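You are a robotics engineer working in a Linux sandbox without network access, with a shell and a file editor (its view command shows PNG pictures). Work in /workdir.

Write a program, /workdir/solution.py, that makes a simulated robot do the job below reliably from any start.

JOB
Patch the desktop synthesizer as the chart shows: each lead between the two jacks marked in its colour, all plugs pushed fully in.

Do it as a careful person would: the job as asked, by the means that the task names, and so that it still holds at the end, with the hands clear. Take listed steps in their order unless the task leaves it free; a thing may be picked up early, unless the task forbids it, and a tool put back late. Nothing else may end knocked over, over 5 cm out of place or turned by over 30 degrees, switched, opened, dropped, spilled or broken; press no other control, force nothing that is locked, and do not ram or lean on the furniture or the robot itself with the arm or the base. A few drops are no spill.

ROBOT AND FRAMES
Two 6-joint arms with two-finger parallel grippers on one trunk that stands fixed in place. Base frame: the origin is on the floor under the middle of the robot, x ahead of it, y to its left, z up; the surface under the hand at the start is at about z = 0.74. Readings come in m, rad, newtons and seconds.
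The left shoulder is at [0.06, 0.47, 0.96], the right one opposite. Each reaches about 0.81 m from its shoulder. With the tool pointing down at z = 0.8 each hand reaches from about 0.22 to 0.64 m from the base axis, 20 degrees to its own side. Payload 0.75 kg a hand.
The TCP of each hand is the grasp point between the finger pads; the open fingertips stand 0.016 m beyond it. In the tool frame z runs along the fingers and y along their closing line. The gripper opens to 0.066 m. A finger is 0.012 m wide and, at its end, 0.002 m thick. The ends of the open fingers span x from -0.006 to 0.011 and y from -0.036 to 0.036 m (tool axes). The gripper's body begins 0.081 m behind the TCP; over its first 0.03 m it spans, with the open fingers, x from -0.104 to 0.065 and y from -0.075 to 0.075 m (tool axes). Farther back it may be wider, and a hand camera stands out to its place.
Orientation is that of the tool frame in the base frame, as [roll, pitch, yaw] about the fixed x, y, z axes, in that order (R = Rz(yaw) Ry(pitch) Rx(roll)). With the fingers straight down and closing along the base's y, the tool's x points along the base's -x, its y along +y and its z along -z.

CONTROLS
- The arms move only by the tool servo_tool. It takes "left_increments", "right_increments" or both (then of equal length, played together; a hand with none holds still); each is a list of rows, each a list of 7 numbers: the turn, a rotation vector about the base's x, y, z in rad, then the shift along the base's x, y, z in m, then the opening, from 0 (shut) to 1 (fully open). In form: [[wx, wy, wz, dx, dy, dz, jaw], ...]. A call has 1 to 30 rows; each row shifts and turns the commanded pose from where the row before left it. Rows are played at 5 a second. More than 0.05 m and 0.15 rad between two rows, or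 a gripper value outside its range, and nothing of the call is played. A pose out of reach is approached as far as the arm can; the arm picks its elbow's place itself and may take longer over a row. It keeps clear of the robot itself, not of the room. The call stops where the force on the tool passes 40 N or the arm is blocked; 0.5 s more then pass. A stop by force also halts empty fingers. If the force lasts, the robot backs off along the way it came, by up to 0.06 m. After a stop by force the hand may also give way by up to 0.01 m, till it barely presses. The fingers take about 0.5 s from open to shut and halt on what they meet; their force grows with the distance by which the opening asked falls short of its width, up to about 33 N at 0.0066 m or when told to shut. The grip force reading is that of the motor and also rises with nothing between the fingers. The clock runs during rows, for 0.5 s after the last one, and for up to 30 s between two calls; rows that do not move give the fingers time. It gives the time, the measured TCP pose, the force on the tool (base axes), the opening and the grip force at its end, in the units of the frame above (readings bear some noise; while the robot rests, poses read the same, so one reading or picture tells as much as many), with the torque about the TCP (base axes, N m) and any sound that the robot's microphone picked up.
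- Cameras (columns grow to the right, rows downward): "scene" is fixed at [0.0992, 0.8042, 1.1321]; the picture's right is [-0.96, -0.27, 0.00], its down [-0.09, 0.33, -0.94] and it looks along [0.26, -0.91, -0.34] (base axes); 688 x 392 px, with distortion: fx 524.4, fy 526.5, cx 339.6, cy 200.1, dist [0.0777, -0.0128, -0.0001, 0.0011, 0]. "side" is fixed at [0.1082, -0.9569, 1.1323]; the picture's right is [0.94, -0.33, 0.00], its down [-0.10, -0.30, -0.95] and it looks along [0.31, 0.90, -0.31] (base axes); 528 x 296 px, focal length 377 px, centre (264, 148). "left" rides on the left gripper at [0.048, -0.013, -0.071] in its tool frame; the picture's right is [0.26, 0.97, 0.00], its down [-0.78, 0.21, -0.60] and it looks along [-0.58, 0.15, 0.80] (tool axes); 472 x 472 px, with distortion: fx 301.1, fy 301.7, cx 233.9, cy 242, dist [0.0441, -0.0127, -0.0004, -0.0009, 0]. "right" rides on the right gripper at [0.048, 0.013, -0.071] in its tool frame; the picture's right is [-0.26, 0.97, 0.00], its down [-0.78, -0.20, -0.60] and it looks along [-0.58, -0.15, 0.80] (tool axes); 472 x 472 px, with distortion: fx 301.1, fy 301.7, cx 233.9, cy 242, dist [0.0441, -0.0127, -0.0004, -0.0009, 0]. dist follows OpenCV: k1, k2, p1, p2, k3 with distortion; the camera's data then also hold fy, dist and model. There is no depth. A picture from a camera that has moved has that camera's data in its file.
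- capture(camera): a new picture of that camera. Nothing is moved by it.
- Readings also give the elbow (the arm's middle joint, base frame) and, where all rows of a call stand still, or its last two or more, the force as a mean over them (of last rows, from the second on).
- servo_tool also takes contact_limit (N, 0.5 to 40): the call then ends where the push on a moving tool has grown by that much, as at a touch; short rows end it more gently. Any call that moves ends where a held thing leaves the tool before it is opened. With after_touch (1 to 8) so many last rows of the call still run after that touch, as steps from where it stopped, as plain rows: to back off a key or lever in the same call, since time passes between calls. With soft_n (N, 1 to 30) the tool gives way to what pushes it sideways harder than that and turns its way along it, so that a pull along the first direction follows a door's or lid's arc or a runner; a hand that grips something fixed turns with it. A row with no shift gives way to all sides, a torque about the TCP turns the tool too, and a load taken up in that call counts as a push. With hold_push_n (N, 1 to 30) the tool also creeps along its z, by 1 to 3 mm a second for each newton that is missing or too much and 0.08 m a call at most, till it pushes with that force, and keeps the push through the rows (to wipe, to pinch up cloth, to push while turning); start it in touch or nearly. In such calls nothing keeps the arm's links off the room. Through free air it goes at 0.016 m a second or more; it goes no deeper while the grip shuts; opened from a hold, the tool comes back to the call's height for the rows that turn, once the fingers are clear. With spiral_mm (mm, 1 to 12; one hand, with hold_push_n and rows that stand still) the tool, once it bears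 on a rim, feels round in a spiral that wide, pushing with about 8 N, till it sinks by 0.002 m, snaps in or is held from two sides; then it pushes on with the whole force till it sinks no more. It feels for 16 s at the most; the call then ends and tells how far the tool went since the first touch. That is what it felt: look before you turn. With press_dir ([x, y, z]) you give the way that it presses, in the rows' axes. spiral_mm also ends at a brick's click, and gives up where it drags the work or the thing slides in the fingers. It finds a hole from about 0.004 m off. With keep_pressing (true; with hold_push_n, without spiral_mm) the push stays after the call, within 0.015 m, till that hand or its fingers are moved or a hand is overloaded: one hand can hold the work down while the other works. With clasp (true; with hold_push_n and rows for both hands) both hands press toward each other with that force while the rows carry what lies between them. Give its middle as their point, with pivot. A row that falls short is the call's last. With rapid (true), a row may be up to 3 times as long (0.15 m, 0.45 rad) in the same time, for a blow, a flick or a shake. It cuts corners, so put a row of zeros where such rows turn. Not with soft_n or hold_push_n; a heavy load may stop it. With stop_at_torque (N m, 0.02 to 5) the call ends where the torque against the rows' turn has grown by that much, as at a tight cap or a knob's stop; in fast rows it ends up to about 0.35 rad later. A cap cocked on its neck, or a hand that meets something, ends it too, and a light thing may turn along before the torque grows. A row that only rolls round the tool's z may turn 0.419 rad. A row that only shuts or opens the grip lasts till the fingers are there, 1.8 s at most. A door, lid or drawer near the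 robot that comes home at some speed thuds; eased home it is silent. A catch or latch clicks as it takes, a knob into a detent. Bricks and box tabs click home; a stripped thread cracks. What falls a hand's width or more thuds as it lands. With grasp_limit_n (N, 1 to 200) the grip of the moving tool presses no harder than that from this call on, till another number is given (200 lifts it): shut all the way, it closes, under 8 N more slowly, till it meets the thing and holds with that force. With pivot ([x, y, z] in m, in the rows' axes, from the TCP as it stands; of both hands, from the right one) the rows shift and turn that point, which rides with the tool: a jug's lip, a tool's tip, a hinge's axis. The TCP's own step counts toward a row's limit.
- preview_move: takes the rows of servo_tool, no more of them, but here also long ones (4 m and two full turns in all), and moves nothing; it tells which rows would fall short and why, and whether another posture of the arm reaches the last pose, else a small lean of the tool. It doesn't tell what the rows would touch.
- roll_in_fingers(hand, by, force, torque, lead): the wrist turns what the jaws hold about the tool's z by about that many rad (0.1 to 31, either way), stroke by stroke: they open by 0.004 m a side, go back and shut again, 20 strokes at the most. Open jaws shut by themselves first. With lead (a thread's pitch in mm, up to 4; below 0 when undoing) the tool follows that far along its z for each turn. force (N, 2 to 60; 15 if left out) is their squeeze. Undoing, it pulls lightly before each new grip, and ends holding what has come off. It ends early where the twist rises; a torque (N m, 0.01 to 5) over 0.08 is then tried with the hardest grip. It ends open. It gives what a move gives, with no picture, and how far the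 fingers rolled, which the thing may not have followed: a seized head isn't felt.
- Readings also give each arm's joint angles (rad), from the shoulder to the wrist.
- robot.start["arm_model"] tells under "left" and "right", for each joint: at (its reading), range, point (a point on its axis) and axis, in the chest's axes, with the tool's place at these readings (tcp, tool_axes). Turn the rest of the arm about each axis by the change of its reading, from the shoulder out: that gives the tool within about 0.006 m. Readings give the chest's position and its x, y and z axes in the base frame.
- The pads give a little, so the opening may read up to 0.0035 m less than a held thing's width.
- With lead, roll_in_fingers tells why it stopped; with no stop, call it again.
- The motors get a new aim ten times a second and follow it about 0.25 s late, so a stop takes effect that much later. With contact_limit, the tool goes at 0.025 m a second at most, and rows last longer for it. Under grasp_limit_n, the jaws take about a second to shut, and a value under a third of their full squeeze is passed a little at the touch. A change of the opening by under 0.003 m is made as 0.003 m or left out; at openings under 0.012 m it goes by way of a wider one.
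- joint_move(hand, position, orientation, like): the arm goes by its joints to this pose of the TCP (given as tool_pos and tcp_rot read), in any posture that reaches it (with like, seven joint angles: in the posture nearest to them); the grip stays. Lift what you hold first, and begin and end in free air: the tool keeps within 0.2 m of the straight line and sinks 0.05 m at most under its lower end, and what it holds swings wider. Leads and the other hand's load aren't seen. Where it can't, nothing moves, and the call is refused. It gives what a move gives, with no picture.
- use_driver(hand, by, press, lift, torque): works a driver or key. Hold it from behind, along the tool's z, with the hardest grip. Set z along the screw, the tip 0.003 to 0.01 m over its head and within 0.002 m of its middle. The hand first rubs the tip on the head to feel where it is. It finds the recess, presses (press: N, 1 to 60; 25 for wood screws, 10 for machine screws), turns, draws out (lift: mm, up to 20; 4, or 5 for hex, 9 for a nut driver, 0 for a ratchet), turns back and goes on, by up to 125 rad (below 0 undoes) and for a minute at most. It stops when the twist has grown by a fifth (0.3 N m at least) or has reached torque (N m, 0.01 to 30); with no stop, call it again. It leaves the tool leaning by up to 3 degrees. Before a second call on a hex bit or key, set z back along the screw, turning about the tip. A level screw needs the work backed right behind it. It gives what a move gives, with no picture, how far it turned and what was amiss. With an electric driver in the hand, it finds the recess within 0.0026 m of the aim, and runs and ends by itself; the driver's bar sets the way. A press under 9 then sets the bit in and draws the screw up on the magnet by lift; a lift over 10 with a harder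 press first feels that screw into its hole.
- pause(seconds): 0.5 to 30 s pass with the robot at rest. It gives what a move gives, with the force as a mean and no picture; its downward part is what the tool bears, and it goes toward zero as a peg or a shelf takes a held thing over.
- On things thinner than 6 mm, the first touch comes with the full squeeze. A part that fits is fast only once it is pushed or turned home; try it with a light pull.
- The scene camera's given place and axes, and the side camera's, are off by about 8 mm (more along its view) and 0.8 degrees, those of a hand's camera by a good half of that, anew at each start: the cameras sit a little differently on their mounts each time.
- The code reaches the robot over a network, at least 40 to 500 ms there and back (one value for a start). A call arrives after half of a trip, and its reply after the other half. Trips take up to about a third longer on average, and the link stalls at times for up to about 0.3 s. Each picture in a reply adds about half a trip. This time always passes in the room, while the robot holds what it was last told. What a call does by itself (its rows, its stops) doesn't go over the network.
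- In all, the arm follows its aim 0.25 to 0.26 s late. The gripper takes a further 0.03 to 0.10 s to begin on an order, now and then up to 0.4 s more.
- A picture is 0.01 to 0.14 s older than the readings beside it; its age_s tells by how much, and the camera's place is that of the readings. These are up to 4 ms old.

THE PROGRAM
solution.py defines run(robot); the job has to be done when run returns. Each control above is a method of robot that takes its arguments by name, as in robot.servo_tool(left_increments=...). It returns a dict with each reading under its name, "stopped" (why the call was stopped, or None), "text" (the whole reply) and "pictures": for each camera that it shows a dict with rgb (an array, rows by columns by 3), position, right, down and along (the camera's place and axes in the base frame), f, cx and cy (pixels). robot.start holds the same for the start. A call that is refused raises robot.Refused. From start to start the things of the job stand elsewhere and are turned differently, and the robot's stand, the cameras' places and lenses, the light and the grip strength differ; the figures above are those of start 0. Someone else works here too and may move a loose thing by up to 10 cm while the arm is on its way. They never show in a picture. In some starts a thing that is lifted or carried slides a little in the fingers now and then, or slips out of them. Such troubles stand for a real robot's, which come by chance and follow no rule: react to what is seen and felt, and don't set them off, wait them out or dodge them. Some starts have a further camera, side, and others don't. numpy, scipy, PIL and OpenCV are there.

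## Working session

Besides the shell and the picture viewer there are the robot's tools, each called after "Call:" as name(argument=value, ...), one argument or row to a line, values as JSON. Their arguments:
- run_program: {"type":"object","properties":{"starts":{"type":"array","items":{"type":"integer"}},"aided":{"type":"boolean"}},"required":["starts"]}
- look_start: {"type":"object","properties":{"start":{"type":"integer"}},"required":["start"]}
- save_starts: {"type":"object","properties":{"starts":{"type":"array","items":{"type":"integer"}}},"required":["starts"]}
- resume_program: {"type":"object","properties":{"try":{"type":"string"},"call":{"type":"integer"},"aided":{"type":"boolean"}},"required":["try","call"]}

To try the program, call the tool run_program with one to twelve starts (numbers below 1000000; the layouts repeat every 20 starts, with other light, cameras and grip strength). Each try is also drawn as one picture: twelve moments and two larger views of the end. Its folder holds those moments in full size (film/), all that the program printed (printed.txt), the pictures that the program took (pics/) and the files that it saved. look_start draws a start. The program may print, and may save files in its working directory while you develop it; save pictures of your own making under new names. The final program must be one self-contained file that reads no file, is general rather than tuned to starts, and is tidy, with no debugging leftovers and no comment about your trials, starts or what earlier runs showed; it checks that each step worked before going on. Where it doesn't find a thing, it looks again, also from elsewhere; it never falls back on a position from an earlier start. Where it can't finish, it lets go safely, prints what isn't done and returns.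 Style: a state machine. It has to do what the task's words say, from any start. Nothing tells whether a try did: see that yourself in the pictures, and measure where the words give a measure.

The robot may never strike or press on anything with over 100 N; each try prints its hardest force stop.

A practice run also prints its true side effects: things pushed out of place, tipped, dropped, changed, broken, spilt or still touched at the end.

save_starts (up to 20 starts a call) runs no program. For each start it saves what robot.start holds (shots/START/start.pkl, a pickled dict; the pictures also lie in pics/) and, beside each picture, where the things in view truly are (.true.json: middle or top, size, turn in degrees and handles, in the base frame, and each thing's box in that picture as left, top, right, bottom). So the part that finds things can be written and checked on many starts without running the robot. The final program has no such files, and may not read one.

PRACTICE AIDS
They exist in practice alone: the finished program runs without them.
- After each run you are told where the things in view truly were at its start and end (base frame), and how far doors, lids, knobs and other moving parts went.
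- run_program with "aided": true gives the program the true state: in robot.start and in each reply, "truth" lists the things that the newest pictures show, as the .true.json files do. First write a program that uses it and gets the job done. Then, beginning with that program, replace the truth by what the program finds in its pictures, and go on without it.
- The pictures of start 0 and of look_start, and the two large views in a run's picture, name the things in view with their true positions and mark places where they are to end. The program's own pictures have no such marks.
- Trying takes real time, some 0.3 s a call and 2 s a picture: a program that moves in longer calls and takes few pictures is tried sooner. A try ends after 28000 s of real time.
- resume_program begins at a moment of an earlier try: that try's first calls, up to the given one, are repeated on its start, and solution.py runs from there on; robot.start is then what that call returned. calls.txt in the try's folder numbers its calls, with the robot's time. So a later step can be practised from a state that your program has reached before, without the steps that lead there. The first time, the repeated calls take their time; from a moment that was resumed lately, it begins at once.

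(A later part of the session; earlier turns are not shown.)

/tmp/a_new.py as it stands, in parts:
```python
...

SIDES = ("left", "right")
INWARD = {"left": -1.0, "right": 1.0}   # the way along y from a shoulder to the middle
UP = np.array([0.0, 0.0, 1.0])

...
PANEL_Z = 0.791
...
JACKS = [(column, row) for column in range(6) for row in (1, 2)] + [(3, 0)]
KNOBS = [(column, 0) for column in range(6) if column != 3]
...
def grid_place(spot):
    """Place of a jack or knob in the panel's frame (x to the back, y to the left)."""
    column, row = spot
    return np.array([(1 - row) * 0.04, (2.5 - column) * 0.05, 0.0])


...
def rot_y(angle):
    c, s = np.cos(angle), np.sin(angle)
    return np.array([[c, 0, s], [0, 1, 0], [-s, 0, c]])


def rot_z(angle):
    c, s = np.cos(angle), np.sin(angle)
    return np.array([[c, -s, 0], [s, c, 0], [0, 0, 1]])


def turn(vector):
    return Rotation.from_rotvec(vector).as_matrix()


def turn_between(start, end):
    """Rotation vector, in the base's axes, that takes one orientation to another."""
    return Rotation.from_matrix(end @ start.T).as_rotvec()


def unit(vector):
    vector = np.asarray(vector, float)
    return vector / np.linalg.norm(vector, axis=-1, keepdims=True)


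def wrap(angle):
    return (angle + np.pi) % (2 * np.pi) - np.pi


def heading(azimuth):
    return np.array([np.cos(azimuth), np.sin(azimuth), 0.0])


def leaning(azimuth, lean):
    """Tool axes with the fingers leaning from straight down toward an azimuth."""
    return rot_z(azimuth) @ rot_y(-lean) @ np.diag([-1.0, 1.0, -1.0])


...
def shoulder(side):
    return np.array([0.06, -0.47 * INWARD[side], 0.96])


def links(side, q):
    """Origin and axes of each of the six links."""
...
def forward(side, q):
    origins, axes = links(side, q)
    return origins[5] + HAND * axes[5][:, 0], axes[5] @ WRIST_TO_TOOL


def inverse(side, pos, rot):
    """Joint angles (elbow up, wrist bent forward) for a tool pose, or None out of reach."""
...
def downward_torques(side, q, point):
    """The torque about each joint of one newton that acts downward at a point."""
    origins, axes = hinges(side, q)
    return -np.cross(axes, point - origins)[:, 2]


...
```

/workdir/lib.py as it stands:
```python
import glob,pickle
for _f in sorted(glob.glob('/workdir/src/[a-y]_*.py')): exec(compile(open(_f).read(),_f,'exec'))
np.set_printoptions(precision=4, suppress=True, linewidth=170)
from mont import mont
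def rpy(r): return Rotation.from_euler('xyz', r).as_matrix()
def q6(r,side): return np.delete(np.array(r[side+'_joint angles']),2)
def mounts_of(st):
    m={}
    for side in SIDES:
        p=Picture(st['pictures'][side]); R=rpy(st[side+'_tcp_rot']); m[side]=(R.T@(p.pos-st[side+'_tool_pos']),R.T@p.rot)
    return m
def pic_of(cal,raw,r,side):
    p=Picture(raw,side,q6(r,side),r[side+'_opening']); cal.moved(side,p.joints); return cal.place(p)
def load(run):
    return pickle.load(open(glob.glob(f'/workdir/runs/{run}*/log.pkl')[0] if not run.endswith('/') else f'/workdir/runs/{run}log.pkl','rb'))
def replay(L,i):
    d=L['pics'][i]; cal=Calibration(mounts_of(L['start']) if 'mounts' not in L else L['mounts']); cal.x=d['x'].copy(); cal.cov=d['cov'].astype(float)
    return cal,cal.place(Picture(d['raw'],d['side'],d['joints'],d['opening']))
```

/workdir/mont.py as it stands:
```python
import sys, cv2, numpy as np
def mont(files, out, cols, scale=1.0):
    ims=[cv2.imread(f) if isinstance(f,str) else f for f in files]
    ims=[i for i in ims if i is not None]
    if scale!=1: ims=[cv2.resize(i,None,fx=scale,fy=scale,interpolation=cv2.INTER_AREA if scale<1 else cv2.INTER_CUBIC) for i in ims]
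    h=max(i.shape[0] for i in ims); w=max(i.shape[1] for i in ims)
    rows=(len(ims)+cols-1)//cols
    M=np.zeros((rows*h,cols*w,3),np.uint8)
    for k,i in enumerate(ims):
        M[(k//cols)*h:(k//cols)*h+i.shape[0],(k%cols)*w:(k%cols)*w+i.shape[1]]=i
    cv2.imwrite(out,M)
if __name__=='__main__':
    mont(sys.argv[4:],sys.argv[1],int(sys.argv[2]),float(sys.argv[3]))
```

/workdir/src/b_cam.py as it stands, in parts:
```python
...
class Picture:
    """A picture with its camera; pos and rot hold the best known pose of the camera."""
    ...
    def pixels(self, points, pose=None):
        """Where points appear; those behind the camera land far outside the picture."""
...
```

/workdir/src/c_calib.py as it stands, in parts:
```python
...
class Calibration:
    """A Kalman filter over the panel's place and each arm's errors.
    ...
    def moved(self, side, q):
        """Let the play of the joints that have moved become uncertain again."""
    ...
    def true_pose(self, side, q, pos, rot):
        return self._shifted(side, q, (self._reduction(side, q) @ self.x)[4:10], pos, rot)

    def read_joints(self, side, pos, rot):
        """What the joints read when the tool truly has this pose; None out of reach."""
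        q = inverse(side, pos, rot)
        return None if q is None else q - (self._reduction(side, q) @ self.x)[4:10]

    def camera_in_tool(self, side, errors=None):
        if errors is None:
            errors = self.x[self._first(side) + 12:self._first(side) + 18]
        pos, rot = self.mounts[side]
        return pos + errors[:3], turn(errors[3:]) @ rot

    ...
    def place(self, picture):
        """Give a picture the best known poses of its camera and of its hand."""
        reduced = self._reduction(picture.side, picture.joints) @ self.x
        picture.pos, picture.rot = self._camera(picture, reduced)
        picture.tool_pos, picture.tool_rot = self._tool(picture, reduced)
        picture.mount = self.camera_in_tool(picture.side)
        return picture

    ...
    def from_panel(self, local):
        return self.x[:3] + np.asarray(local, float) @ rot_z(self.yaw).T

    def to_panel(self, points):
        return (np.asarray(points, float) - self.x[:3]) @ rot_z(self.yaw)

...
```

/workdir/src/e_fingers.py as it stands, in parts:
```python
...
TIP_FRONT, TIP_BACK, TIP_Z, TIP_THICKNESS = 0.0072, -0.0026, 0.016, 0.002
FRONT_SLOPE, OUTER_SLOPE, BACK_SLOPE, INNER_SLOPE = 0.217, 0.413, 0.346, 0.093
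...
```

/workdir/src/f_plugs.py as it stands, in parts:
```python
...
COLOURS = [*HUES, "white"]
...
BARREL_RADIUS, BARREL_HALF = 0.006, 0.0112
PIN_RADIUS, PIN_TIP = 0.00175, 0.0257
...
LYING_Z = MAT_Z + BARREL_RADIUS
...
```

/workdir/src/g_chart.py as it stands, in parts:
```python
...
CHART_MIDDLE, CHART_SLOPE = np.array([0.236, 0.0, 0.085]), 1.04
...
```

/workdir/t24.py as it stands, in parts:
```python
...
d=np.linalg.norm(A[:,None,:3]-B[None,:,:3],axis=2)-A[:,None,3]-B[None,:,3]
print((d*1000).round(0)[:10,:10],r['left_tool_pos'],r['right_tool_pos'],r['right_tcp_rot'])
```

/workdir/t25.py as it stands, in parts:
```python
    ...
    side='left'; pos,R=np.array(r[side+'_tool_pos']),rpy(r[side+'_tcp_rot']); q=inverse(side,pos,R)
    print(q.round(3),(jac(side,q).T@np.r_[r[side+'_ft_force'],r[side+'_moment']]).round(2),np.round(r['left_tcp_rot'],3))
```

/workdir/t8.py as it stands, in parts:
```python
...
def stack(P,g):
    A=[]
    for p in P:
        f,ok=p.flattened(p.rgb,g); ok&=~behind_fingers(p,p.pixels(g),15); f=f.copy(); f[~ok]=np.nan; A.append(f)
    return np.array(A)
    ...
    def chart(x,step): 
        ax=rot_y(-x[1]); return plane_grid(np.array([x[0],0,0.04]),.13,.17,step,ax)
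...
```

```bash
cd /workdir && cp /tmp/a_new.py src/a_geom.py && cat > src/k_room.py <<'EOF'


# --------------------------------------------------------------------------
# Keeping clear of things
# --------------------------------------------------------------------------

PLATFORM_X, PLATFORM_Z = 0.168, 0.838
CASE_LOW, CASE_HIGH = np.array([-0.061, -0.159, -0.1]), np.array([0.083, 0.159, 0.0])
CHART_LOW, CHART_HIGH = np.array([-0.16, -0.21, -0.1]), np.array([0.125, 0.21, 0.005])
KNOB_RADIUS, KNOB_HEIGHT = 0.009, 0.014
SEATED_HEIGHT = 0.05    # a seated plug with the stiff start of its cable


def box_points(low, high):
    ranges = [np.linspace(a, b, int((b - a) / 0.016) + 2) for a, b in zip(low, high)]
    points = np.stack(np.meshgrid(*ranges), axis=-1).reshape(-1, 3)
    return points[(np.isclose(points, low) | np.isclose(points, high)).any(axis=1)]


# The gripper's body, its two cameras and its wrist, in tool axes.
BODY_POINTS = np.vstack([box_points((-0.026, -0.075, -0.111), (0.026, 0.075, -0.081)),
                         box_points((0.042, -0.026, -0.097), (0.065, 0.026, -0.076)),
                         box_points((-0.102, -0.023, -0.135), (-0.065, 0.023, -0.096)),
                         box_points((-0.03, -0.03, -0.2), (0.03, 0.03, -0.185))])
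HAND_BALLS = np.array([[0, sign * y, z, radius] for sign in (-1, 1)
                       for y, z, radius in ((0.035, 0.005, 0.012), (0.045, -0.045, 0.02), (0.045, -0.096, 0.035))]
                      + [[-0.075, 0, -0.105, 0.04], [0.048, 0, -0.085, 0.025], [0, 0, -0.15, 0.04], [0, 0, -0.2, 0.04]])


def finger_points(opening):
    return np.array([(x, sign * (opening / 2 + y), TIP_Z - back) for back in np.linspace(0, 0.072, 10) for sign in (-1, 1)
                     for x in (TIP_BACK - BACK_SLOPE * back, TIP_FRONT + FRONT_SLOPE * back)
                     for y in (INNER_SLOPE * back, TIP_THICKNESS + OUTER_SLOPE * back)])


def placed(points, pose):
    return pose[0] + points @ pose[1].T


def box_gap(points, low, high):
    beyond = np.maximum(low - points, points - high)
    return (np.linalg.norm(np.maximum(beyond, 0), axis=1) + np.minimum(beyond.max(axis=1), 0)).min()


def post_gaps(local, spots, radius, height):
    """Gaps between points in the panel's frame and an upright post at each of the spots."""
    feet = np.reshape([grid_place(spot)[:2] for spot in spots], (-1, 1, 2))
    out = np.linalg.norm(local[:, :2] - feet, axis=2) - radius
    above = local[:, 2] - height
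    return np.where(above > 0, np.hypot(np.maximum(out, 0), above), out).min(axis=1)


def room_gap(calibration, points, seated=()):
    """Least distance of points from the platform, the synthesizer, its seated plugs and the chart."""
    local = calibration.to_panel(points)
    return min(box_gap(points, np.full(3, -1.0), np.array([PLATFORM_X, 1.0, PLATFORM_Z])),
               box_gap(local, CASE_LOW, CASE_HIGH),
               box_gap((local - CHART_MIDDLE) @ rot_y(-CHART_SLOPE), CHART_LOW, CHART_HIGH),
               *post_gaps(local, KNOBS, KNOB_RADIUS, KNOB_HEIGHT),
               *post_gaps(local, seated, BARREL_RADIUS, SEATED_HEIGHT))


def arm_balls(side, q):
    origins, _ = links(side, q)
    forearm = np.linspace(origins[3], origins[2], 6)[1:]
    return np.vstack([placed(HAND_BALLS[:, :3], forward(side, q)), forearm]), np.append(HAND_BALLS[:, 3], [0.035] * 5)


def arms_gap(side, q, other_q):
    """Least distance between the two arms."""
    (first, first_radii), (second, second_radii) = arm_balls(side, q), arm_balls(OTHER[side], other_q)
    return (np.linalg.norm(first[:, None] - second, axis=2) - first_radii[:, None] - second_radii).min()
EOF
python3 - <<'EOF'
s=open('/workdir/src/a_geom.py').read()
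s=s.replace('''SIDES = ("left", "right")
''','''SIDES = ("left", "right")
OTHER = {"left": "right", "right": "left"}
''')
open('/workdir/src/a_geom.py','w').write(s)
EOF
cat > src/m_hand.py <<'EOF'


# --------------------------------------------------------------------------
# Moving a hand
# --------------------------------------------------------------------------

FULL_OPENING = 0.066
TRAVEL_Z = 0.925    # a held plug hangs clear of the seated plugs' cables at this height of the TCP


class Trouble(Exception):
    """A step could not be done."""


def azimuth_of(rot):
    return np.arctan2(-rot[0, 1], rot[1, 1])


def shifted(pose, shift):
    return pose[0] + shift, pose[1]


def between(start, end, pace):
    """Poses from start to end: the place moves straight, azimuth and lean change evenly."""
    swing = wrap(azimuth_of(end[1]) - azimuth_of(start[1]))
    first, last = (rot_z(-azimuth_of(rot)) @ rot for _, rot in (start, end))
    tilt = turn_between(first, last)
    count = int(max(np.linalg.norm(end[0] - start[0]) / pace, np.hypot(swing, np.linalg.norm(tilt)) / (4.5 * pace))) + 1
    return [(start[0] + share * (end[0] - start[0]),
             rot_z(azimuth_of(start[1]) + share * swing) @ turn(share * tilt) @ first)
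            for share in np.arange(1, count + 1) / count]


class Hand:
    """One arm, moved in true poses: the calibration and the joints' friction are allowed for."""

    # How far each joint trails its command while it moves (rad), and its stiffness (N m / rad).
    TRAIL = np.array([0.0033, 0.0135, 0.008, 0.003, 0.0025, 0.003])
    STIFFNESS = np.array([51.0, 250.0, 260.0, 84.0, 110.0, 10.0])
    # The range in which the joints are used: short of their ends, and of a straight elbow or wrist.
    LOW = np.array([-2.0, -1.2, 0.55, -2.7, 0.22, -2.85])
    HIGH = np.array([2.0, 1.15, 2.75, 2.7, 2.1, 2.85])

    def __init__(self, robot, side, calibration, readings):
        self.robot, self.side, self.calibration, self.readings = robot, side, calibration, readings
        self.lead = np.zeros(6)     # how far each joint's command is ahead of the joint
        self.jaw = FULL_OPENING
        self.parked = False

    def reading(self, name):
        return np.array(self.readings[f"{self.side}_{name}"], float)

    @property
    def opening(self):
        return float(self.reading("opening"))

    def read_pose(self):
        return self.reading("tool_pos"), Rotation.from_euler("xyz", self.reading("tcp_rot")).as_matrix()

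    @property
    def joints(self):
        """The joint angles; worked out from the pose, which is read more finely, where the two agree."""
        coarse = np.delete(self.reading("joint angles"), 2)
        fine = inverse(self.side, *self.read_pose())
        return fine if fine is not None and np.abs(fine - coarse).max() < 0.02 else coarse

    def pose(self):
        return self.calibration.true_pose(self.side, self.joints, *self.read_pose())

    def look(self):
        raw = self.robot.capture(camera=self.side)["pictures"][self.side]
        self.calibration.moved(self.side, self.joints)
        return self.calibration.place(Picture(raw, self.side, self.joints, self.opening))

    def posture(self, pose):
        """The joint readings for a pose, if they lie within the range in use."""
        q = self.calibration.read_joints(self.side, *pose)
        return q if q is not None and np.all((q > self.LOW) & (q < self.HIGH)) else None

    def aim_for(self, pose):
        q = self.calibration.read_joints(self.side, *pose)
        if q is None:
            raise Trouble(f"the {self.side} hand can't reach {np.round(pose[0], 3)}")
        return q

    def command(self, commands):
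        """Take the joints' commands through these values; gives the text of the last reply."""
        rows, pose = [], forward(self.side, self.joints + self.lead)
        for command in [*commands, commands[-1]]:
            before, pose = pose, forward(self.side, command)
            step = np.concatenate([turn_between(before[1], pose[1]), pose[0] - before[0]])
            parts = int(max(np.linalg.norm(step[:3]) / 0.145, np.linalg.norm(step[3:]) / 0.048)) + 1
            rows += [[*(step / parts).tolist(), self.jaw / FULL_OPENING]] * parts
        self.parked = False
        for first in range(0, len(rows), 30):
            reply = self.robot.servo_tool(**{f"{self.side}_increments": rows[first:first + 30]})
            self.readings.update(reply)
            self.calibration.moved(self.side, self.joints)
            if reply["stopped"]:
                self.lead = np.zeros(6)
                raise Trouble(f"the {self.side} hand was stopped: {reply['stopped']}")
        return reply["text"]

    def follow(self, aims):
        """Take the joints through these readings, leading each by its friction."""
        turning, lead = self.joints, np.clip(self.lead, -self.TRAIL, self.TRAIL)
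        commands = []
        for aim in aims:
            going = (np.abs(aim - turning) > 0.001) | ((aim - turning) * lead > 0)
            lead = np.where(going, np.sign(aim - turning) * self.TRAIL, lead)
            turning = np.where(going, aim, turning)
            commands.append(aim + lead)
        self.command(commands)
        self.lead = lead

    def move(self, *waypoints, pace=0.02):
        """Go through true poses along straight lines; pace is the distance per row."""
        legs = zip([self.pose(), *waypoints], waypoints)
        self.follow([self.aim_for(pose) for start, end in legs for pose in between(start, end, pace)])

    def settle(self, pose):
        """Come down onto a pose with every joint under way, so that friction acts alike each time."""
        aim = self.aim_for(pose)
        above = self.aim_for(shifted(pose, 0.008 * UP)) - aim
        above = np.where(above < -0.002, -1, 1) * np.maximum(np.abs(above), 0.009)
        self.follow([aim + share * above for share in (1, 1, 0.6, 0.3, 0)])

    def raised(self, pose):
        """A pose over this one at the height for travel, drawn toward the shoulder if need be."""
        homeward = unit((shoulder(self.side) - pose[0]) * [1, 1, 0])
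        for back in np.arange(0, 0.15, 0.01):
            higher = shifted(pose, max(TRAVEL_Z - pose[0][2], 0) * UP + back * homeward)
            q = self.calibration.read_joints(self.side, *higher)
            if q is not None and q[2] < self.HIGH[2] + 0.1:
                return higher
        raise Trouble(f"the {self.side} hand can't get over {np.round(pose[0], 3)}")

    def travel(self, pose, pace=0.03):
        """Go up, across by the joints, and down to a pose."""
        here = self.pose()
        start, end = self.raised(here), self.raised(pose)
        first, last = self.aim_for(start), self.aim_for(end)
        count = int(max(np.linalg.norm(end[0] - start[0]) / pace, np.abs(last - first).max() / (4.5 * pace))) + 1
        across = []
        for q in np.linspace(first, last, count + 1)[1:]:
            pos, rot = forward(self.side, q)
            lifted = inverse(self.side, pos + (TRAVEL_Z - pos[2]) * UP, rot) if pos[2] < TRAVEL_Z - 0.015 else None
            across.append(q if lifted is None or np.abs(lifted - q).max() > 0.8 else lifted)
        up, down = ([self.aim_for(on_way) for on_way in between(*leg, 0.7 * pace)] for leg in ((here, start), (end, pose)))
        self.follow(up + across + down)

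    def park(self):
        if not self.parked:
            inward = INWARD[self.side]
            self.travel((np.array([0.3, -0.38 * inward, 1.0]), leaning(0.3 * inward, 0.1)), pace=0.04)
            self.parked = True

    def set_jaw(self, width):
        self.jaw = width
        self.command([self.joints + self.lead])

    def pose_to_see(self, target, rot, distance, row=130):
        """Tool pose that has a point in the middle of a row of the camera's picture."""
        mount_pos, mount_rot = self.calibration.camera_in_tool(self.side)
        sight = mount_rot @ unit([0.0, (row - 240) / 300, 1.0])
        return target - rot @ (mount_pos + distance * sight), rot

    def view_of(self, target, azimuth, lean, distance, row=130):
        """The reachable pose nearest to the wished one from which the camera sees a point."""
        outward = np.arctan2(*(target - shoulder(self.side))[1::-1])
        changes = itertools.product(np.arange(0, 1.1, 0.1), np.arange(0, 1.1, 0.25))
        for more, share in sorted(changes, key=lambda change: change[0] + 0.3 * change[1]):
            pose = self.pose_to_see(target, leaning(azimuth + share * wrap(outward - azimuth), lean + more), distance, row)
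            if self.posture(pose) is not None:
                return pose
        raise Trouble(f"the {self.side} hand can't get a view of {np.round(target, 2)}")


class Push:
    """A hand going straight down step by step.

    What it falls short by is force; the soft joints are led so that this force
    stays upright and acts at the given point (in tool axes).
    """

    def __init__(self, hand, point):
        self.hand, self.start = hand, hand.read_pose()
        torques = downward_torques(hand.side, hand.joints, placed(point, self.start))
        self.lead_per_newton = torques / hand.STIFFNESS
        self.give = torques @ self.lead_per_newton
        self.friction = np.clip(hand.lead, -hand.TRAIL, hand.TRAIL)
        self.depth, self.force, self.snapped = 0.0, 0.0, False

    def step(self, distance):
        hand, wanted = self.hand, self.depth + distance
        aim = inverse(hand.side, *shifted(self.start, -wanted * UP))
        if aim is None:
            raise Trouble(f"the {hand.side} hand can't go lower")
        command = aim + self.friction + self.force * self.lead_per_newton
        self.snapped |= "snap" in hand.command([command])
        hand.lead = command - hand.joints
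        self.depth = self.start[0][2] - hand.read_pose()[0][2]
        self.force = max(0.0, self.force + (wanted - self.depth) / self.give)

    def relax(self):
        self.hand.command([self.hand.joints + self.hand.lead / 2, self.hand.joints])
        self.hand.lead, self.force = np.zeros(6), 0.0
EOF
```

```text
(no output)
```

```bash
cd /workdir && cat > src/n_plan.py <<'EOF'


# --------------------------------------------------------------------------
# Choosing grips, ways in and the order of work
# --------------------------------------------------------------------------

Plug = namedtuple("Plug", "colour middle axis")
Grip = namedtuple("Grip", "side lean flipped")
WayIn = namedtuple("WayIn", "side azimuth cost blockers")

PAD = np.array([0.0023, 0.0, 0.0095])   # where a plug's axis crosses the fingertips, in tool axes
GRIP_BEHIND = 0.005                     # how far behind the barrel's middle that is
PICK_OPENING, RELEASE_OPENING = 0.03, 0.022
# A plug is taken with the hand leaning over its cable; it then goes in with the hand leaning the other way.
PICK_LEAN = -0.72
HELD_AXIS = np.array([0.78, 0.0, 0.626])
HELD_MIDDLE = PAD + GRIP_BEHIND * HELD_AXIS


def strain(q):
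    """Grows as a posture nears the ends of the joints' range."""
    return (np.exp((Hand.LOW - q) / 0.15) + np.exp((q - Hand.HIGH) / 0.15)).sum()


def grip_pose(plug, grip):
    rot = leaning(np.arctan2(-plug.axis[1], -plug.axis[0]) + np.pi * grip.flipped, grip.lean)
    return plug.middle - GRIP_BEHIND * plug.axis - rot @ PAD, rot


def grip_cost(hand, plug, grip, seated):
    """How awkward it is to take or lay a plug with this grip; infinite if it can't be done."""
    pose = grip_pose(plug, grip)
    q = hand.posture(pose)
    if q is None:
        return np.inf
    body = room_gap(hand.calibration, placed(BODY_POINTS, pose), seated)
    fingers = room_gap(hand.calibration, placed(finger_points(PICK_OPENING), shifted(pose, 0.008 * UP)), seated)
    if body < 0.008 or fingers < 0.002:
        return np.inf
    return strain(q) + np.exp((0.008 - body) / 0.008) + np.exp((0.002 - fingers) / 0.005)


def upright_pose(middle, axis, tip, azimuth):
    """Tool pose that has a held plug (given in tool axes) upright, with its pin's tip at a place."""
    rot = leaning(azimuth, np.arctan2(axis[0], axis[2]))
    rot = turn(np.cross(rot @ axis, -UP)) @ rot
    return tip - rot @ (middle + PIN_TIP * axis), rot


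def ways_in(hands, jack):
    """Every way to bring a plug into a jack, with the jacks whose plugs would be in the way."""
    ways = []
    for hand, azimuth in itertools.product(hands.values(), np.arange(-0.6, 2.0, 0.1)):
        calibration, azimuth = hand.calibration, azimuth * INWARD[hand.side]
        home = upright_pose(HELD_MIDDLE, HELD_AXIS, calibration.jack(jack) - (PIN_TIP - BARREL_HALF) * UP, azimuth)
        postures = [hand.posture(pose) for pose in (home, shifted(home, 0.035 * UP))]
        if any(q is None for q in postures):
            continue
        body, fingers = placed(BODY_POINTS, home), placed(finger_points(RELEASE_OPENING), home)
        gap = room_gap(calibration, body)
        if gap < 0.005 or room_gap(calibration, fingers) < 0.002:
            continue
        gaps = post_gaps(calibration.to_panel(np.vstack([body, fingers])), JACKS, BARREL_RADIUS, SEATED_HEIGHT)
        blockers = {other: np.exp((0.003 - max(gap, -0.003)) / 0.003) for other, gap in zip(JACKS, gaps) if other != jack}
        bend = min(q[4] for q in postures)
        cost = strain(postures[0]) + ((bend - 0.6) / 0.4) ** 2 + np.exp((0.005 - gap) / 0.006)
        ways.append(WayIn(hand.side, azimuth, cost, blockers))
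    return ways


def next_plug(hands, patch, seated, lying, setbacks):
    """The jack to fill next and the way into it, so that the whole rest of the job goes most easily."""
    calibration = hands["left"].calibration
    jacks = [jack for jack in patch if jack not in seated]
    stages = np.arange(2 ** len(jacks))
    filled = {jack: np.ones(len(stages), bool) for jack in seated}
    filled.update({jack: (stages >> k) % 2 == 1 for k, jack in enumerate(jacks)})
    ends_in = {colour: sum(1 * filled[jack] for jack in patch if patch[jack] == colour) for colour in COLOURS}
    across = {colour: np.mean([calibration.to_panel(plug.middle)[1] for plug in plugs]) for colour, plugs in lying.items() if plugs}
    costs, choices = [], []
    for jack in jacks:
        colour, ways = patch[jack], ways_in(hands, jack)
        if not ways:
            raise Trouble(f"no hand reaches the jack in column {jack[0] + 1}")
        handing = {side: 4.0 * all(grip_cost(hand, plug, Grip(side, PICK_LEAN, False), ()) == np.inf for plug in lying[colour])
                   for side, hand in hands.items()}
        table = np.array([way.cost + handing[way.side] + setbacks(jack, way)
                          + sum(3 * way.blockers[other] * filled[other] for other in patch if other != jack) for way in ways])
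        cost = table.min(axis=0)
        for other in set(COLOURS) - {colour}:
            cost += 1.0 * (ends_in[other] == 1)
            if colour in across and other in across and 0 < across[other] / across[colour] < 1:
                cost += 0.3 * (ends_in[other] == 0)
        if colour in across:
            cost += 1.0 * (ends_in[colour] == 0) * abs(across[colour] - grid_place(jack)[1])
        costs.append(cost)
        choices.append(ways[table[:, 0].argmin()])
    rest = np.zeros(len(stages))
    for stage in stages[-2::-1]:
        totals = [np.inf if stage >> k & 1 else cost[stage] + rest[stage | 1 << k] for k, cost in enumerate(costs)]
        rest[stage] = min(totals)
    best = int(np.argmin(totals))
    return jacks[best], choices[best]


def relay(hands, plug, taker, anchor, seated, others):
    """How to take a plug that lies badly, and where to lay it so that the taker can grip it well.

    anchor is the place of the lead's other end; others are the plugs that lie about.
    """
    calibration, direct = hands[taker].calibration, Grip(taker, PICK_LEAN, False)
    grips = [Grip(*choice) for choice in itertools.product(SIDES, (PICK_LEAN, -0.35, 0.0, 0.35, 0.6), (False, True))]
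    grips = [(grip_cost(hands[grip.side], plug, grip, seated), grip) for grip in grips]
    grips = [(cost, grip) for cost, grip in grips if cost < np.inf]
    places = []
    for x, y, yaw in itertools.product((-0.135, -0.115), np.arange(-0.3, 0.31, 0.025), np.arange(-np.pi, np.pi, np.pi / 12)):
        laid = Plug(plug.colour, calibration.from_panel([x, y, LYING_Z - PANEL_Z]), heading(yaw + calibration.yaw))
        span = np.linalg.norm(anchor - laid.middle)
        if span > 0.32 or any(np.linalg.norm(other.middle - laid.middle) < 0.055 for other in others):
            continue
        cost = grip_cost(hands[taker], laid, direct, seated)
        if cost < np.inf:
            turned = [grip_cost(hands[taker], laid._replace(axis=rot_z(off) @ laid.axis), direct, seated) for off in (-0.2, 0.2)]
            places.append((cost + np.minimum(turned, 3).mean() + 0.5 * unit(anchor - laid.middle) @ laid.axis + span, laid))
    places.sort(key=lambda place: place[0])
    plans = [(first + last + grip_cost(hands[grip.side], laid, grip, seated), grip, laid)
             for first, grip in grips for last, laid in places[:60]]
    cost, grip, laid = min(plans, key=lambda plan: plan[0], default=(np.inf, None, None))
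    if cost == np.inf:
        raise Trouble(f"the {plug.colour} plug lies where no hand can pass it on")
    return grip, laid


def sight_gap(calibration, eye, target, seated):
    """How near a line of sight passes to the seated plugs."""
    return min(post_gaps(calibration.to_panel(np.linspace(target, eye, 40)), seated, BARREL_RADIUS, 0.04), default=1.0)


def watch_poses(watcher, holder_pose, holder_q, jack, seated):
    """Poses from which one hand sees from the side how the other meets a jack, the best first."""
    calibration, ring = watcher.calibration, watcher.calibration.jack(jack)
    facing, inward = azimuth_of(holder_pose[1]), INWARD[watcher.side]
    views = []
    for angle, lean, distance in itertools.product(np.arange(0.8, 2.3, 0.1), (0.45, 0.6, 0.75, 0.9), (0.22, 0.26, 0.3, 0.34)):
        pose = watcher.pose_to_see(ring + 0.015 * UP, leaning(facing + inward * angle, lean), distance)
        q = watcher.posture(pose)
        if q is None:
            continue
        apart = arms_gap(watcher.side, q, holder_q)
        if apart < 0.04 or room_gap(calibration, placed(np.vstack([BODY_POINTS, finger_points(FULL_OPENING)]), pose)) < 0.045:
            continue
        eye = placed(calibration.camera_in_tool(watcher.side)[0], pose)
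        hidden = np.clip(1 - sight_gap(calibration, eye, ring, seated) / 0.014, 0, 1)
        views.append((strain(q) + 4 * hidden + ((angle - 1.6) / 0.6) ** 2 + ((lean - 0.75) / 0.3) ** 2 + distance / 0.08, angle, pose))
    views.sort(key=lambda view: view[0])
    unlike = []
    for _, angle, pose in views:
        if all(abs(angle - other) > 0.25 for other, _ in unlike):
            unlike.append((angle, pose))
    return [pose for _, pose in unlike]
EOF
cat > t29.py <<'EOF'
from lib import *
import time,sys
def world(cx,cy):
    st=pickle.load(open('shots/0/start.pkl','rb')); cal=Calibration(mounts_of(st)); cal.x[:2]=cx,cy
    hands={s:Hand(None,s,cal,st) for s in SIDES}
    patch={j:c for c,js in dict(red=[(0,1),(1,1)],yellow=[(0,2),(4,1)],blue=[(1,2),(3,0)],green=[(2,1),(3,1)],white=[(3,2),(5,1)],orange=[(4,2),(5,2)]).items() for j in js}
    lying={c:[Plug(c,cal.from_panel([-0.115,np.sign(y)*(abs(y)+d),LYING_Z-PANEL_Z]),heading(np.pi)) for d in(0,.035)] for c,y in dict(white=.1925,red=.2625,green=.3325,yellow=-.1925,orange=-.2625,blue=-.3325).items()}
    return cal,hands,patch,lying
if __name__=='__main__':
  for cx,cy in ((.345,-.075),(.455,-.13),(.5,-.087),(.452,-.035),(.42,.03),(.5,.03)):
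    cal,hands,patch,lying=world(cx,cy); seated={}; print('==',cx,cy); t=time.time()
    while len(seated)<12:
        jack,way=next_plug(hands,patch,seated,lying,lambda j,w:0); c=patch[jack]; plug=lying[c].pop(0)
        h=hands[way.side]; gc=grip_cost(h,plug,Grip(way.side,PICK_LEAN,False),seated); ex=''
        if gc==np.inf:
            anchor=lying[c][0].middle if lying[c] else cal.jack([j for j in seated if seated[j]==c][0])
            try:
                g,laid=relay(hands,plug,way.side,anchor,seated,[p for v in lying.values() for p in v]); ex=f'relay {g.side[0]} {g.lean} {g.flipped} {cal.to_panel(laid.middle)[:2].round(2)} {np.degrees(np.arctan2(laid.axis[1],laid.axis[0])):.0f} {grip_cost(h,laid,Grip(way.side,PICK_LEAN,False),seated):.1f}'
            except Trouble as e: ex=str(e)
        pose=upright_pose(HELD_MIDDLE,HELD_AXIS,cal.jack(jack),way.azimuth); W=watch_poses(hands[OTHER[way.side]],pose,h.posture(pose),jack,seated)
        print(f'{c:6s}{jack} {way.side[0]} az{way.azimuth:5.1f} cost {way.cost:.1f} blk {sum(way.blockers[j] for j in seated):.1f} grip {gc:.1f} watch',[round(azimuth_of(w[1])-way.azimuth,1) for w in W][:2],ex)
        seated[jack]=c
    print(time.time()-t)
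EOF
python3 t29.py 2>&1 | sed 's/np.float64//g'
```

```text
== 0.345 -0.075
green (3, 1) l az -0.5 cost 0.2 blk 0.0 grip 0.0 watch [(1.9), (1.6)] 
green (2, 1) l az -0.4 cost 0.2 blk 0.0 grip 0.0 watch [(1.6), (1.3)] 
blue  (3, 0) r az -0.0 cost 0.4 blk 0.2 grip 0.0 watch [(-1.8), (-1.5)] 
blue  (1, 2) r az  0.5 cost 0.3 blk 0.0 grip 0.0 watch [(-1.9), (-1.6)] 
white (5, 1) l az -0.8 cost 1.2 blk 0.1 grip inf watch [(2.0), (1.7)] relay l -0.35 False [-0.14  0.18] -150 0.8
white (3, 2) l az -0.6 cost 0.3 blk 0.0 grip 0.6 watch [(1.9), (2.2)] 
red   (1, 1) l az -1.7 cost 0.1 blk 0.0 grip 0.1 watch [(2.2), (1.4)] 
red   (0, 1) l az -1.6 cost 0.1 blk 0.0 grip 0.0 watch [(1.8), (2.1)] 
yellow(4, 1) r az  0.2 cost 0.3 blk 0.0 grip inf watch [(-1.5), (-2.2)] relay r -0.35 False [-0.14 -0.17] 150 0.8
yellow(0, 2) r az  0.5 cost 0.3 blk 0.1 grip 0.6 watch [(-1.9), (-2.2)] 
orange(4, 2) r az  0.3 cost 0.7 blk 0.0 grip 0.1 watch [(-1.5), (-1.2)] 
orange(5, 2) r az  1.5 cost 0.7 blk 0.0 grip 0.0 watch [(-2.0)] 
5.422001123428345
== 0.455 -0.13
red   (1, 1) l az -1.5 cost 0.3 blk 0.0 grip 0.5 watch [(1.8), (1.5)] 
red   (0, 1) l az -1.5 cost 0.2 blk 0.0 grip 0.3 watch [(1.8), (1.5)] 
green (3, 1) l az -0.8 cost 1.6 blk 0.1 grip 0.2 watch [(1.9), (1.6)] 
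green (2, 1) l az -0.5 cost 0.6 blk 0.1 grip 0.1 watch [(1.7), (1.4)] 
yellow(4, 1) r az -0.0 cost 0.1 blk 0.0 grip inf watch [(-1.2), (-0.9)] relay r -0.35 False [-0.14 -0.17] 120 0.1
yellow(0, 2) r az  0.3 cost 0.1 blk 0.0 grip 0.6 watch [(-1.8), (-2.1)] 
blue  (3, 0) r az -0.0 cost 0.2 blk 0.3 grip 0.1 watch [(-1.5), (-1.8)] 
blue  (1, 2) r az  0.2 cost 0.1 blk 0.0 grip 0.1 watch [(-1.4), (-2.2)] 
white (3, 2) l az -0.7 cost 0.9 blk 0.0 grip inf watch [(1.9), (1.6)] relay l 0.35 False [-0.12  0.3 ] 60 0.1
white (5, 1) r az  1.1 cost 0.2 blk 0.0 grip inf watch [(-1.9), (-1.6)] relay l 0.6 True [-0.14 -0.02] -60 0.2
orange(5, 2) r az -0.1 cost 0.3 blk 0.0 grip 0.1 watch [(-1.4), (-1.1)] 
orange(4, 2) r az -0.0 cost 0.2 blk 0.0 grip 0.1 watch [(-1.2), (-0.9)] 
6.074875354766846
== 0.5 -0.087
red   (1, 1) l az -0.3 cost 0.3 blk 0.0 grip 0.7 watch [(1.8), (1.5)] 
red   (0, 1) l az -1.4 cost 0.2 blk 0.0 grip 0.4 watch [(1.8), (1.5)] 
green (3, 1) l az -0.6 cost 1.2 blk 0.0 grip 0.3 watch [(1.9), (1.6)] 
green (2, 1) l az -0.4 cost 0.5 blk 0.1 grip 0.2 watch [(1.6), (1.3)] 
yellow(4, 1) r az -0.0 cost 0.1 blk 0.0 grip inf watch [(-1.2), (-0.9)] relay r 0.0 False [-0.14 -0.17] 105 0.0
yellow(0, 2) r az  0.3 cost 0.2 blk 0.0 grip 0.7 watch [(-1.8), (-1.5)] 
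blue  (3, 0) r az -0.0 cost 0.2 blk 0.3 grip 0.1 watch [(-1.5), (-1.2)] 
blue  (1, 2) r az  0.2 cost 0.2 blk 0.0 grip 0.1 watch [(-1.4), (-1.1)] 
white (3, 2) l az -0.5 cost 0.7 blk 0.0 grip inf watch [(1.9), (1.6)] relay l -0.35 True [-0.12  0.3 ] 45 0.1
white (5, 1) r az  1.2 cost 0.1 blk 0.0 grip inf watch [(-1.8), (-2.1)] relay l 0.6 True [-0.14 -0.05] -45 0.1
orange(5, 2) r az -0.0 cost 0.2 blk 0.0 grip 0.2 watch [(-1.5), (-1.2)] 
orange(4, 2) r az -0.0 cost 0.1 blk 0.0 grip 0.1 watch [(-1.2), (-0.9)] 
6.514874696731567
== 0.452 -0.035
red   (1, 1) l az -0.2 cost 0.1 blk 0.0 grip 0.2 watch [(1.8), (1.5)] 
red   (0, 1) l az -1.4 cost 0.1 blk 0.0 grip 0.1 watch [(1.8), (1.5)] 
green (3, 1) l az -0.4 cost 0.3 blk 0.0 grip 0.1 watch [(1.9), (1.6)] 
green (2, 1) l az -0.2 cost 0.2 blk 0.0 grip 0.1 watch [(1.4), (2.2)] 
blue  (3, 0) r az -0.0 cost 0.3 blk 0.2 grip 0.1 watch [(-1.7), (-1.4)] 
blue  (1, 2) r az  0.4 cost 0.2 blk 0.0 grip 0.1 watch [(-1.9), (-1.6)] 
white (5, 1) l az -0.8 cost 1.7 blk 0.1 grip inf watch [(1.9), (1.6)] relay l 0.0 False [-0.14  0.18] -120 0.1
white (3, 2) l az -0.4 cost 0.2 blk 0.0 grip 0.7 watch [(1.9), (1.6)] 
yellow(4, 1) r az  0.1 cost 0.1 blk 0.0 grip inf watch [(-1.3), (-1.6)] relay r 0.0 False [-0.14 -0.17] 120 0.1
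yellow(0, 2) r az  0.4 cost 0.3 blk 0.1 grip 0.6 watch [(-1.9), (-1.6)] 
orange(4, 2) r az  0.2 cost 0.1 blk 0.0 grip 0.1 watch [(-1.4), (-1.1)] 
orange(5, 2) r az  0.1 cost 0.2 blk 0.0 grip 0.1 watch [(-1.3), (-1.0)] 
6.1787965297698975
== 0.42 0.03
red   (0, 1) l az -0.1 cost 0.1 blk 0.0 grip 0.1 watch [(1.8), (1.5)] 
red   (1, 1) l az -0.1 cost 0.1 blk 0.0 grip 0.1 watch [(1.8), (1.5)] 
yellow(4, 1) r az  0.2 cost 0.1 blk 0.0 grip inf watch [(-1.8), (-1.5)] relay r 0.0 False [-0.14 -0.17] 120 0.1
yellow(0, 2) r az  0.6 cost 0.6 blk 0.0 grip 0.7 watch [(-1.9), (-1.6)] 
blue  (3, 0) r az -0.0 cost 0.9 blk 0.1 grip 0.1 watch [(-1.8), (-1.5)] 
blue  (1, 2) r az  0.5 cost 0.3 blk 0.0 grip 0.1 watch [(-1.7), (-1.4)] 
green (3, 1) l az -0.2 cost 0.2 blk 0.0 grip 0.0 watch [(1.4), (2.2)] 
green (2, 1) l az  0.0 cost 0.4 blk 0.1 grip 0.0 watch [(2.0), (1.2)] 
white (5, 1) l az -0.4 cost 0.4 blk 0.1 grip inf watch [(1.9), (1.6)] relay l 0.0 False [-0.14  0.18] -120 0.1
white (3, 2) l az -0.3 cost 0.1 blk 0.0 grip 0.6 watch [(1.8), (2.1)] 
orange(4, 2) r az  0.3 cost 0.1 blk 0.0 grip 0.1 watch [(-1.5), (-1.2)] 
orange(5, 2) r az  0.2 cost 0.1 blk 0.0 grip 0.1 watch [(-1.4), (-2.2)] 
6.302440404891968
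== 0.5 0.03
red   (0, 1) l az  0.0 cost 0.1 blk 0.0 grip 0.3 watch [(1.5), (1.2)] 
red   (1, 1) l az  0.0 cost 0.1 blk 0.0 grip 0.2 watch [(1.7), (1.4)] 
yellow(4, 1) r az  0.2 cost 0.2 blk 0.0 grip inf watch [(-1.8), (-1.5)] relay r 0.0 False [-0.14 -0.17] 105 0.1
yellow(0, 2) r az  0.8 cost 1.7 blk 0.0 grip 1.0 watch [(-1.9), (-1.6)] 
blue  (3, 0) r az -0.0 cost 1.3 blk 0.1 grip 0.2 watch [(-1.7), (-1.4)] 
blue  (1, 2) r az  0.5 cost 0.6 blk 0.0 grip 0.2 watch [(-1.7), (-1.4)] 
green (3, 1) l az -0.2 cost 0.2 blk 0.0 grip 0.1 watch [(1.4), (1.1)] 
green (2, 1) l az  0.0 cost 0.3 blk 0.1 grip 0.1 watch [(1.2), (0.9)] 
white (5, 1) l az -0.5 cost 0.9 blk 0.1 grip inf watch [(1.9), (1.6)] relay l 0.0 False [-0.12  0.3 ] 75 0.1
white (3, 2) l az -0.2 cost 0.2 blk 0.0 grip 0.8 watch [(1.8), (1.5)] 
orange(4, 2) r az  0.2 cost 0.1 blk 0.0 grip 0.4 watch [(-1.4), (-1.1)] 
orange(5, 2) r az  0.1 cost 0.1 blk 0.0 grip 0.2 watch [(-1.3), (-1.0)] 
6.275347709655762
```

```bash
cd /workdir && python3 - <<'EOF'
s=open('src/n_plan.py').read()
s=s.replace('"side lean flipped"','"side lean twist"')
s=s.replace("+ np.pi * grip.flipped, grip.lean)","+ grip.twist, grip.lean)")
s=s.replace('''    return strain(q) + np.exp((0.008 - body) / 0.008) + np.exp((0.002 - fingers) / 0.005)
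''','''    return strain(q) + np.exp((0.008 - body) / 0.008) + np.exp((0.002 - fingers) / 0.005) + 8 * np.sin(grip.twist) ** 2


def best_grip(hand, plug, seated):
    """The cost and the grip, of those with which a plug can be put into a jack."""
    grips = [Grip(hand.side, PICK_LEAN, twist) for twist in (0.0, 0.12, -0.12, 0.24, -0.24, 0.34, -0.34)]
    return min((grip_cost(hand, plug, grip, seated), grip) for grip in grips)
''')
s=s.replace("all(grip_cost(hand, plug, Grip(side, PICK_LEAN, False), ()) == np.inf for plug in lying[colour])","all(best_grip(hand, plug, seated)[0] == np.inf for plug in lying[colour])")
s=s.replace("Grip(taker, PICK_LEAN, False)","Grip(taker, PICK_LEAN, 0.0)").replace("0.35, 0.6), (False, True))","0.35, 0.6), (0.0, np.pi))")
s=s.replace("+ np.exp((0.005 - gap) / 0.006)","+ np.exp((0.005 - gap) / 0.006) + 0.6 * abs(azimuth)")
s=s.replace('''        gaps = post_gaps(calibration.to_panel(np.vstack([body, fingers])), JACKS''','''        between_fingers = placed(finger_points(0.0) * [1, 0, 1], home)
        gaps = post_gaps(calibration.to_panel(np.vstack([body, fingers, between_fingers])), JACKS''')
s=s.replace("np.exp((0.003 - max(gap, -0.003)) / 0.003)","np.exp((0.003 - gap) / 0.003)")
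open('src/n_plan.py','w').write(s)
s=open('t29.py').read()
s=s.replace("gc=grip_cost(h,plug,Grip(way.side,PICK_LEAN,False),seated)","gc,gr=best_grip(h,plug,seated)").replace("{g.flipped}","{g.twist:.0f}").replace("grip {gc:.1f} watch',[round(azimuth_of(w[1])-way.azimuth,1) for w in W][:2],ex","grip {gc:.1f} {gr.twist}',len(W),ex").replace(",(.5,-.087)","").replace(",(.42,.03)","")
open('t29.py','w').write(s)
EOF
python3 t29.py 2>&1 | sed 's/np.float64//g'
```

```text
== 0.345 -0.075
red   (1, 1) l az -0.3 cost 0.4 blk 0.0 grip 0.1 0.0 5 
red   (0, 1) l az -0.3 cost 0.3 blk 0.0 grip 0.0 0.0 5 
blue  (3, 0) r az  0.2 cost 0.3 blk 0.0 grip 0.0 0.0 5 
blue  (1, 2) r az  0.5 cost 0.6 blk 0.0 grip 0.0 0.0 5 
green (3, 1) l az -0.3 cost 0.9 blk 0.0 grip 0.0 0.0 5 
green (2, 1) l az  0.0 cost 1.7 blk 0.1 grip 0.0 0.0 5 
white (5, 1) l az -0.8 cost 1.7 blk 0.1 grip 1.6 0.34 5 
white (3, 2) l az -0.6 cost 0.6 blk 0.0 grip 0.6 0.0 5 
yellow(4, 1) r az  0.1 cost 0.4 blk 0.0 grip 1.6 -0.34 4 
yellow(0, 2) r az  0.5 cost 0.6 blk 0.1 grip 0.6 0.0 5 
orange(5, 2) r az -0.0 cost 0.9 blk 0.0 grip 0.1 0.0 5 
orange(4, 2) r az -0.0 cost 0.8 blk 0.0 grip 0.0 0.0 5 
5.293060064315796
== 0.455 -0.13
red   (1, 1) l az -0.3 cost 0.5 blk 0.0 grip 0.5 0.12 5 
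red   (0, 1) l az -0.2 cost 0.3 blk 0.0 grip 0.3 0.0 5 
blue  (3, 0) r az -0.0 cost 0.2 blk 0.0 grip 0.1 0.0 4 
green (3, 1) l az -0.8 cost 2.1 blk 0.1 grip 0.2 0.0 5 
green (2, 1) l az -0.5 cost 0.9 blk 0.1 grip 0.1 0.0 5 
blue  (1, 2) r az  0.2 cost 0.2 blk 0.0 grip 0.1 0.0 5 
yellow(4, 1) r az -0.0 cost 0.1 blk 0.0 grip 1.6 -0.34 4 
yellow(0, 2) r az  0.2 cost 0.3 blk 0.0 grip 0.6 0.0 5 
white (3, 2) l az -0.6 cost 1.4 blk 0.0 grip inf -0.34 5 relay l 0.35 0 [-0.12  0.3 ] 60 0.1
white (5, 1) r az -0.1 cost 0.3 blk 0.0 grip inf -0.34 4 relay l 0.6 3 [-0.14 -0.02] -60 0.2
orange(5, 2) r az -0.1 cost 0.4 blk 0.0 grip 0.1 0.0 4 
orange(4, 2) r az -0.0 cost 0.2 blk 0.0 grip 0.1 0.0 4 
5.4995715618133545
== 0.452 -0.035
red   (0, 1) l az -0.1 cost 0.2 blk 0.0 grip 0.2 0.0 5 
red   (1, 1) l az -0.1 cost 0.3 blk 0.0 grip 0.1 0.0 5 
blue  (3, 0) r az  0.1 cost 0.3 blk 0.0 grip 0.1 0.0 4 
blue  (1, 2) r az  0.3 cost 0.4 blk 0.0 grip 0.1 0.0 5 
green (3, 1) l az -0.3 cost 0.5 blk 0.0 grip 0.1 0.0 5 
green (2, 1) l az  0.0 cost 0.8 blk 0.1 grip 0.1 0.0 4 
white (5, 1) l az -0.8 cost 2.2 blk 0.1 grip 1.7 0.34 5 
white (3, 2) l az -0.4 cost 0.5 blk 0.0 grip 0.7 0.0 5 
yellow(4, 1) r az  0.1 cost 0.2 blk 0.0 grip 1.6 -0.34 4 
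yellow(0, 2) r az  0.4 cost 0.6 blk 0.1 grip 0.6 0.0 5 
orange(5, 2) r az -0.0 cost 0.2 blk 0.0 grip 0.1 0.0 4 
orange(4, 2) r az  0.1 cost 0.2 blk 0.0 grip 0.1 0.0 4 
5.249918222427368
== 0.5 0.03
red   (0, 1) l az  0.0 cost 0.1 blk 0.0 grip 0.3 0.0 4 
red   (1, 1) l az  0.0 cost 0.1 blk 0.0 grip 0.2 0.0 4 
yellow(4, 1) r az  0.1 cost 0.2 blk 0.0 grip 1.9 -0.34 4 
yellow(0, 2) r az  0.8 cost 2.1 blk 0.0 grip 1.0 -0.24 5 
blue  (3, 0) r az -0.0 cost 1.3 blk 0.1 grip 0.2 0.0 4 
blue  (1, 2) r az  0.5 cost 0.9 blk 0.0 grip 0.2 0.0 5 
green (3, 1) l az -0.2 cost 0.3 blk 0.0 grip 0.1 0.0 5 
green (2, 1) l az  0.0 cost 0.3 blk 0.1 grip 0.1 0.0 4 
white (5, 1) l az -0.5 cost 1.2 blk 0.1 grip inf -0.34 5 relay l 0.0 0 [-0.12  0.3 ] 75 0.1
white (3, 2) l az -0.2 cost 0.3 blk 0.0 grip 0.8 0.0 5 
orange(5, 2) r az  0.1 cost 0.2 blk 0.0 grip 0.4 0.0 5 
orange(4, 2) r az  0.1 cost 0.2 blk 0.0 grip 0.2 0.0 4 
6.051040887832642
```

```bash
cd /workdir && cat > t30.py <<'EOF'
from lib import *
L=load('013'); ims=[]
cal,A=replay(L,37); cal,B=replay(L,38); cal.place(A)
def draw(P,pose,op,box,sc):
    im=np.clip(P.rgb[box[1]:box[3],box[0]:box[2],::-1]/255,0,1)**.5*255; im=cv2.resize(im.astype(np.uint8),None,fx=sc,fy=sc,interpolation=cv2.INTER_CUBIC)
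    for pts,c in ((finger_points(op),(0,255,255)),(BODY_POINTS,(255,0,255))):
        for p in (P.pixels(placed(pts,pose))-box[:2]+.5)*sc: cv2.circle(im,(int(p[0]),int(p[1])),1,c,-1)
    return im
ims.append(draw(B,(A.tool_pos,A.tool_rot),A.opening,(200,20,472,292),2.6))
st=pickle.load(open('shots/2/start.pkl','rb')); P=Picture(st['pictures']['scene']); pose=(np.array(st['left_tool_pos']),rpy(st['left_tcp_rot']))
c=P.pixels(pose[0]).astype(int); print(c)
P2=Picture(st['pictures']['left']); im=np.clip(P2.rgb[...,::-1]/255,0,1)**.5*255; im=cv2.resize(im.astype(np.uint8),None,fx=1.5,fy=1.5)
for p in (P2.pixels(placed(finger_points(.066),pose))+.5)*1.5: cv2.circle(im,(int(p[0]),int(p[1])),2,(0,255,255),-1)
ims.append(im)
mont(ims,'v/a.png',2)
EOF
python3 t30.py
```

```text
[259 103]
```

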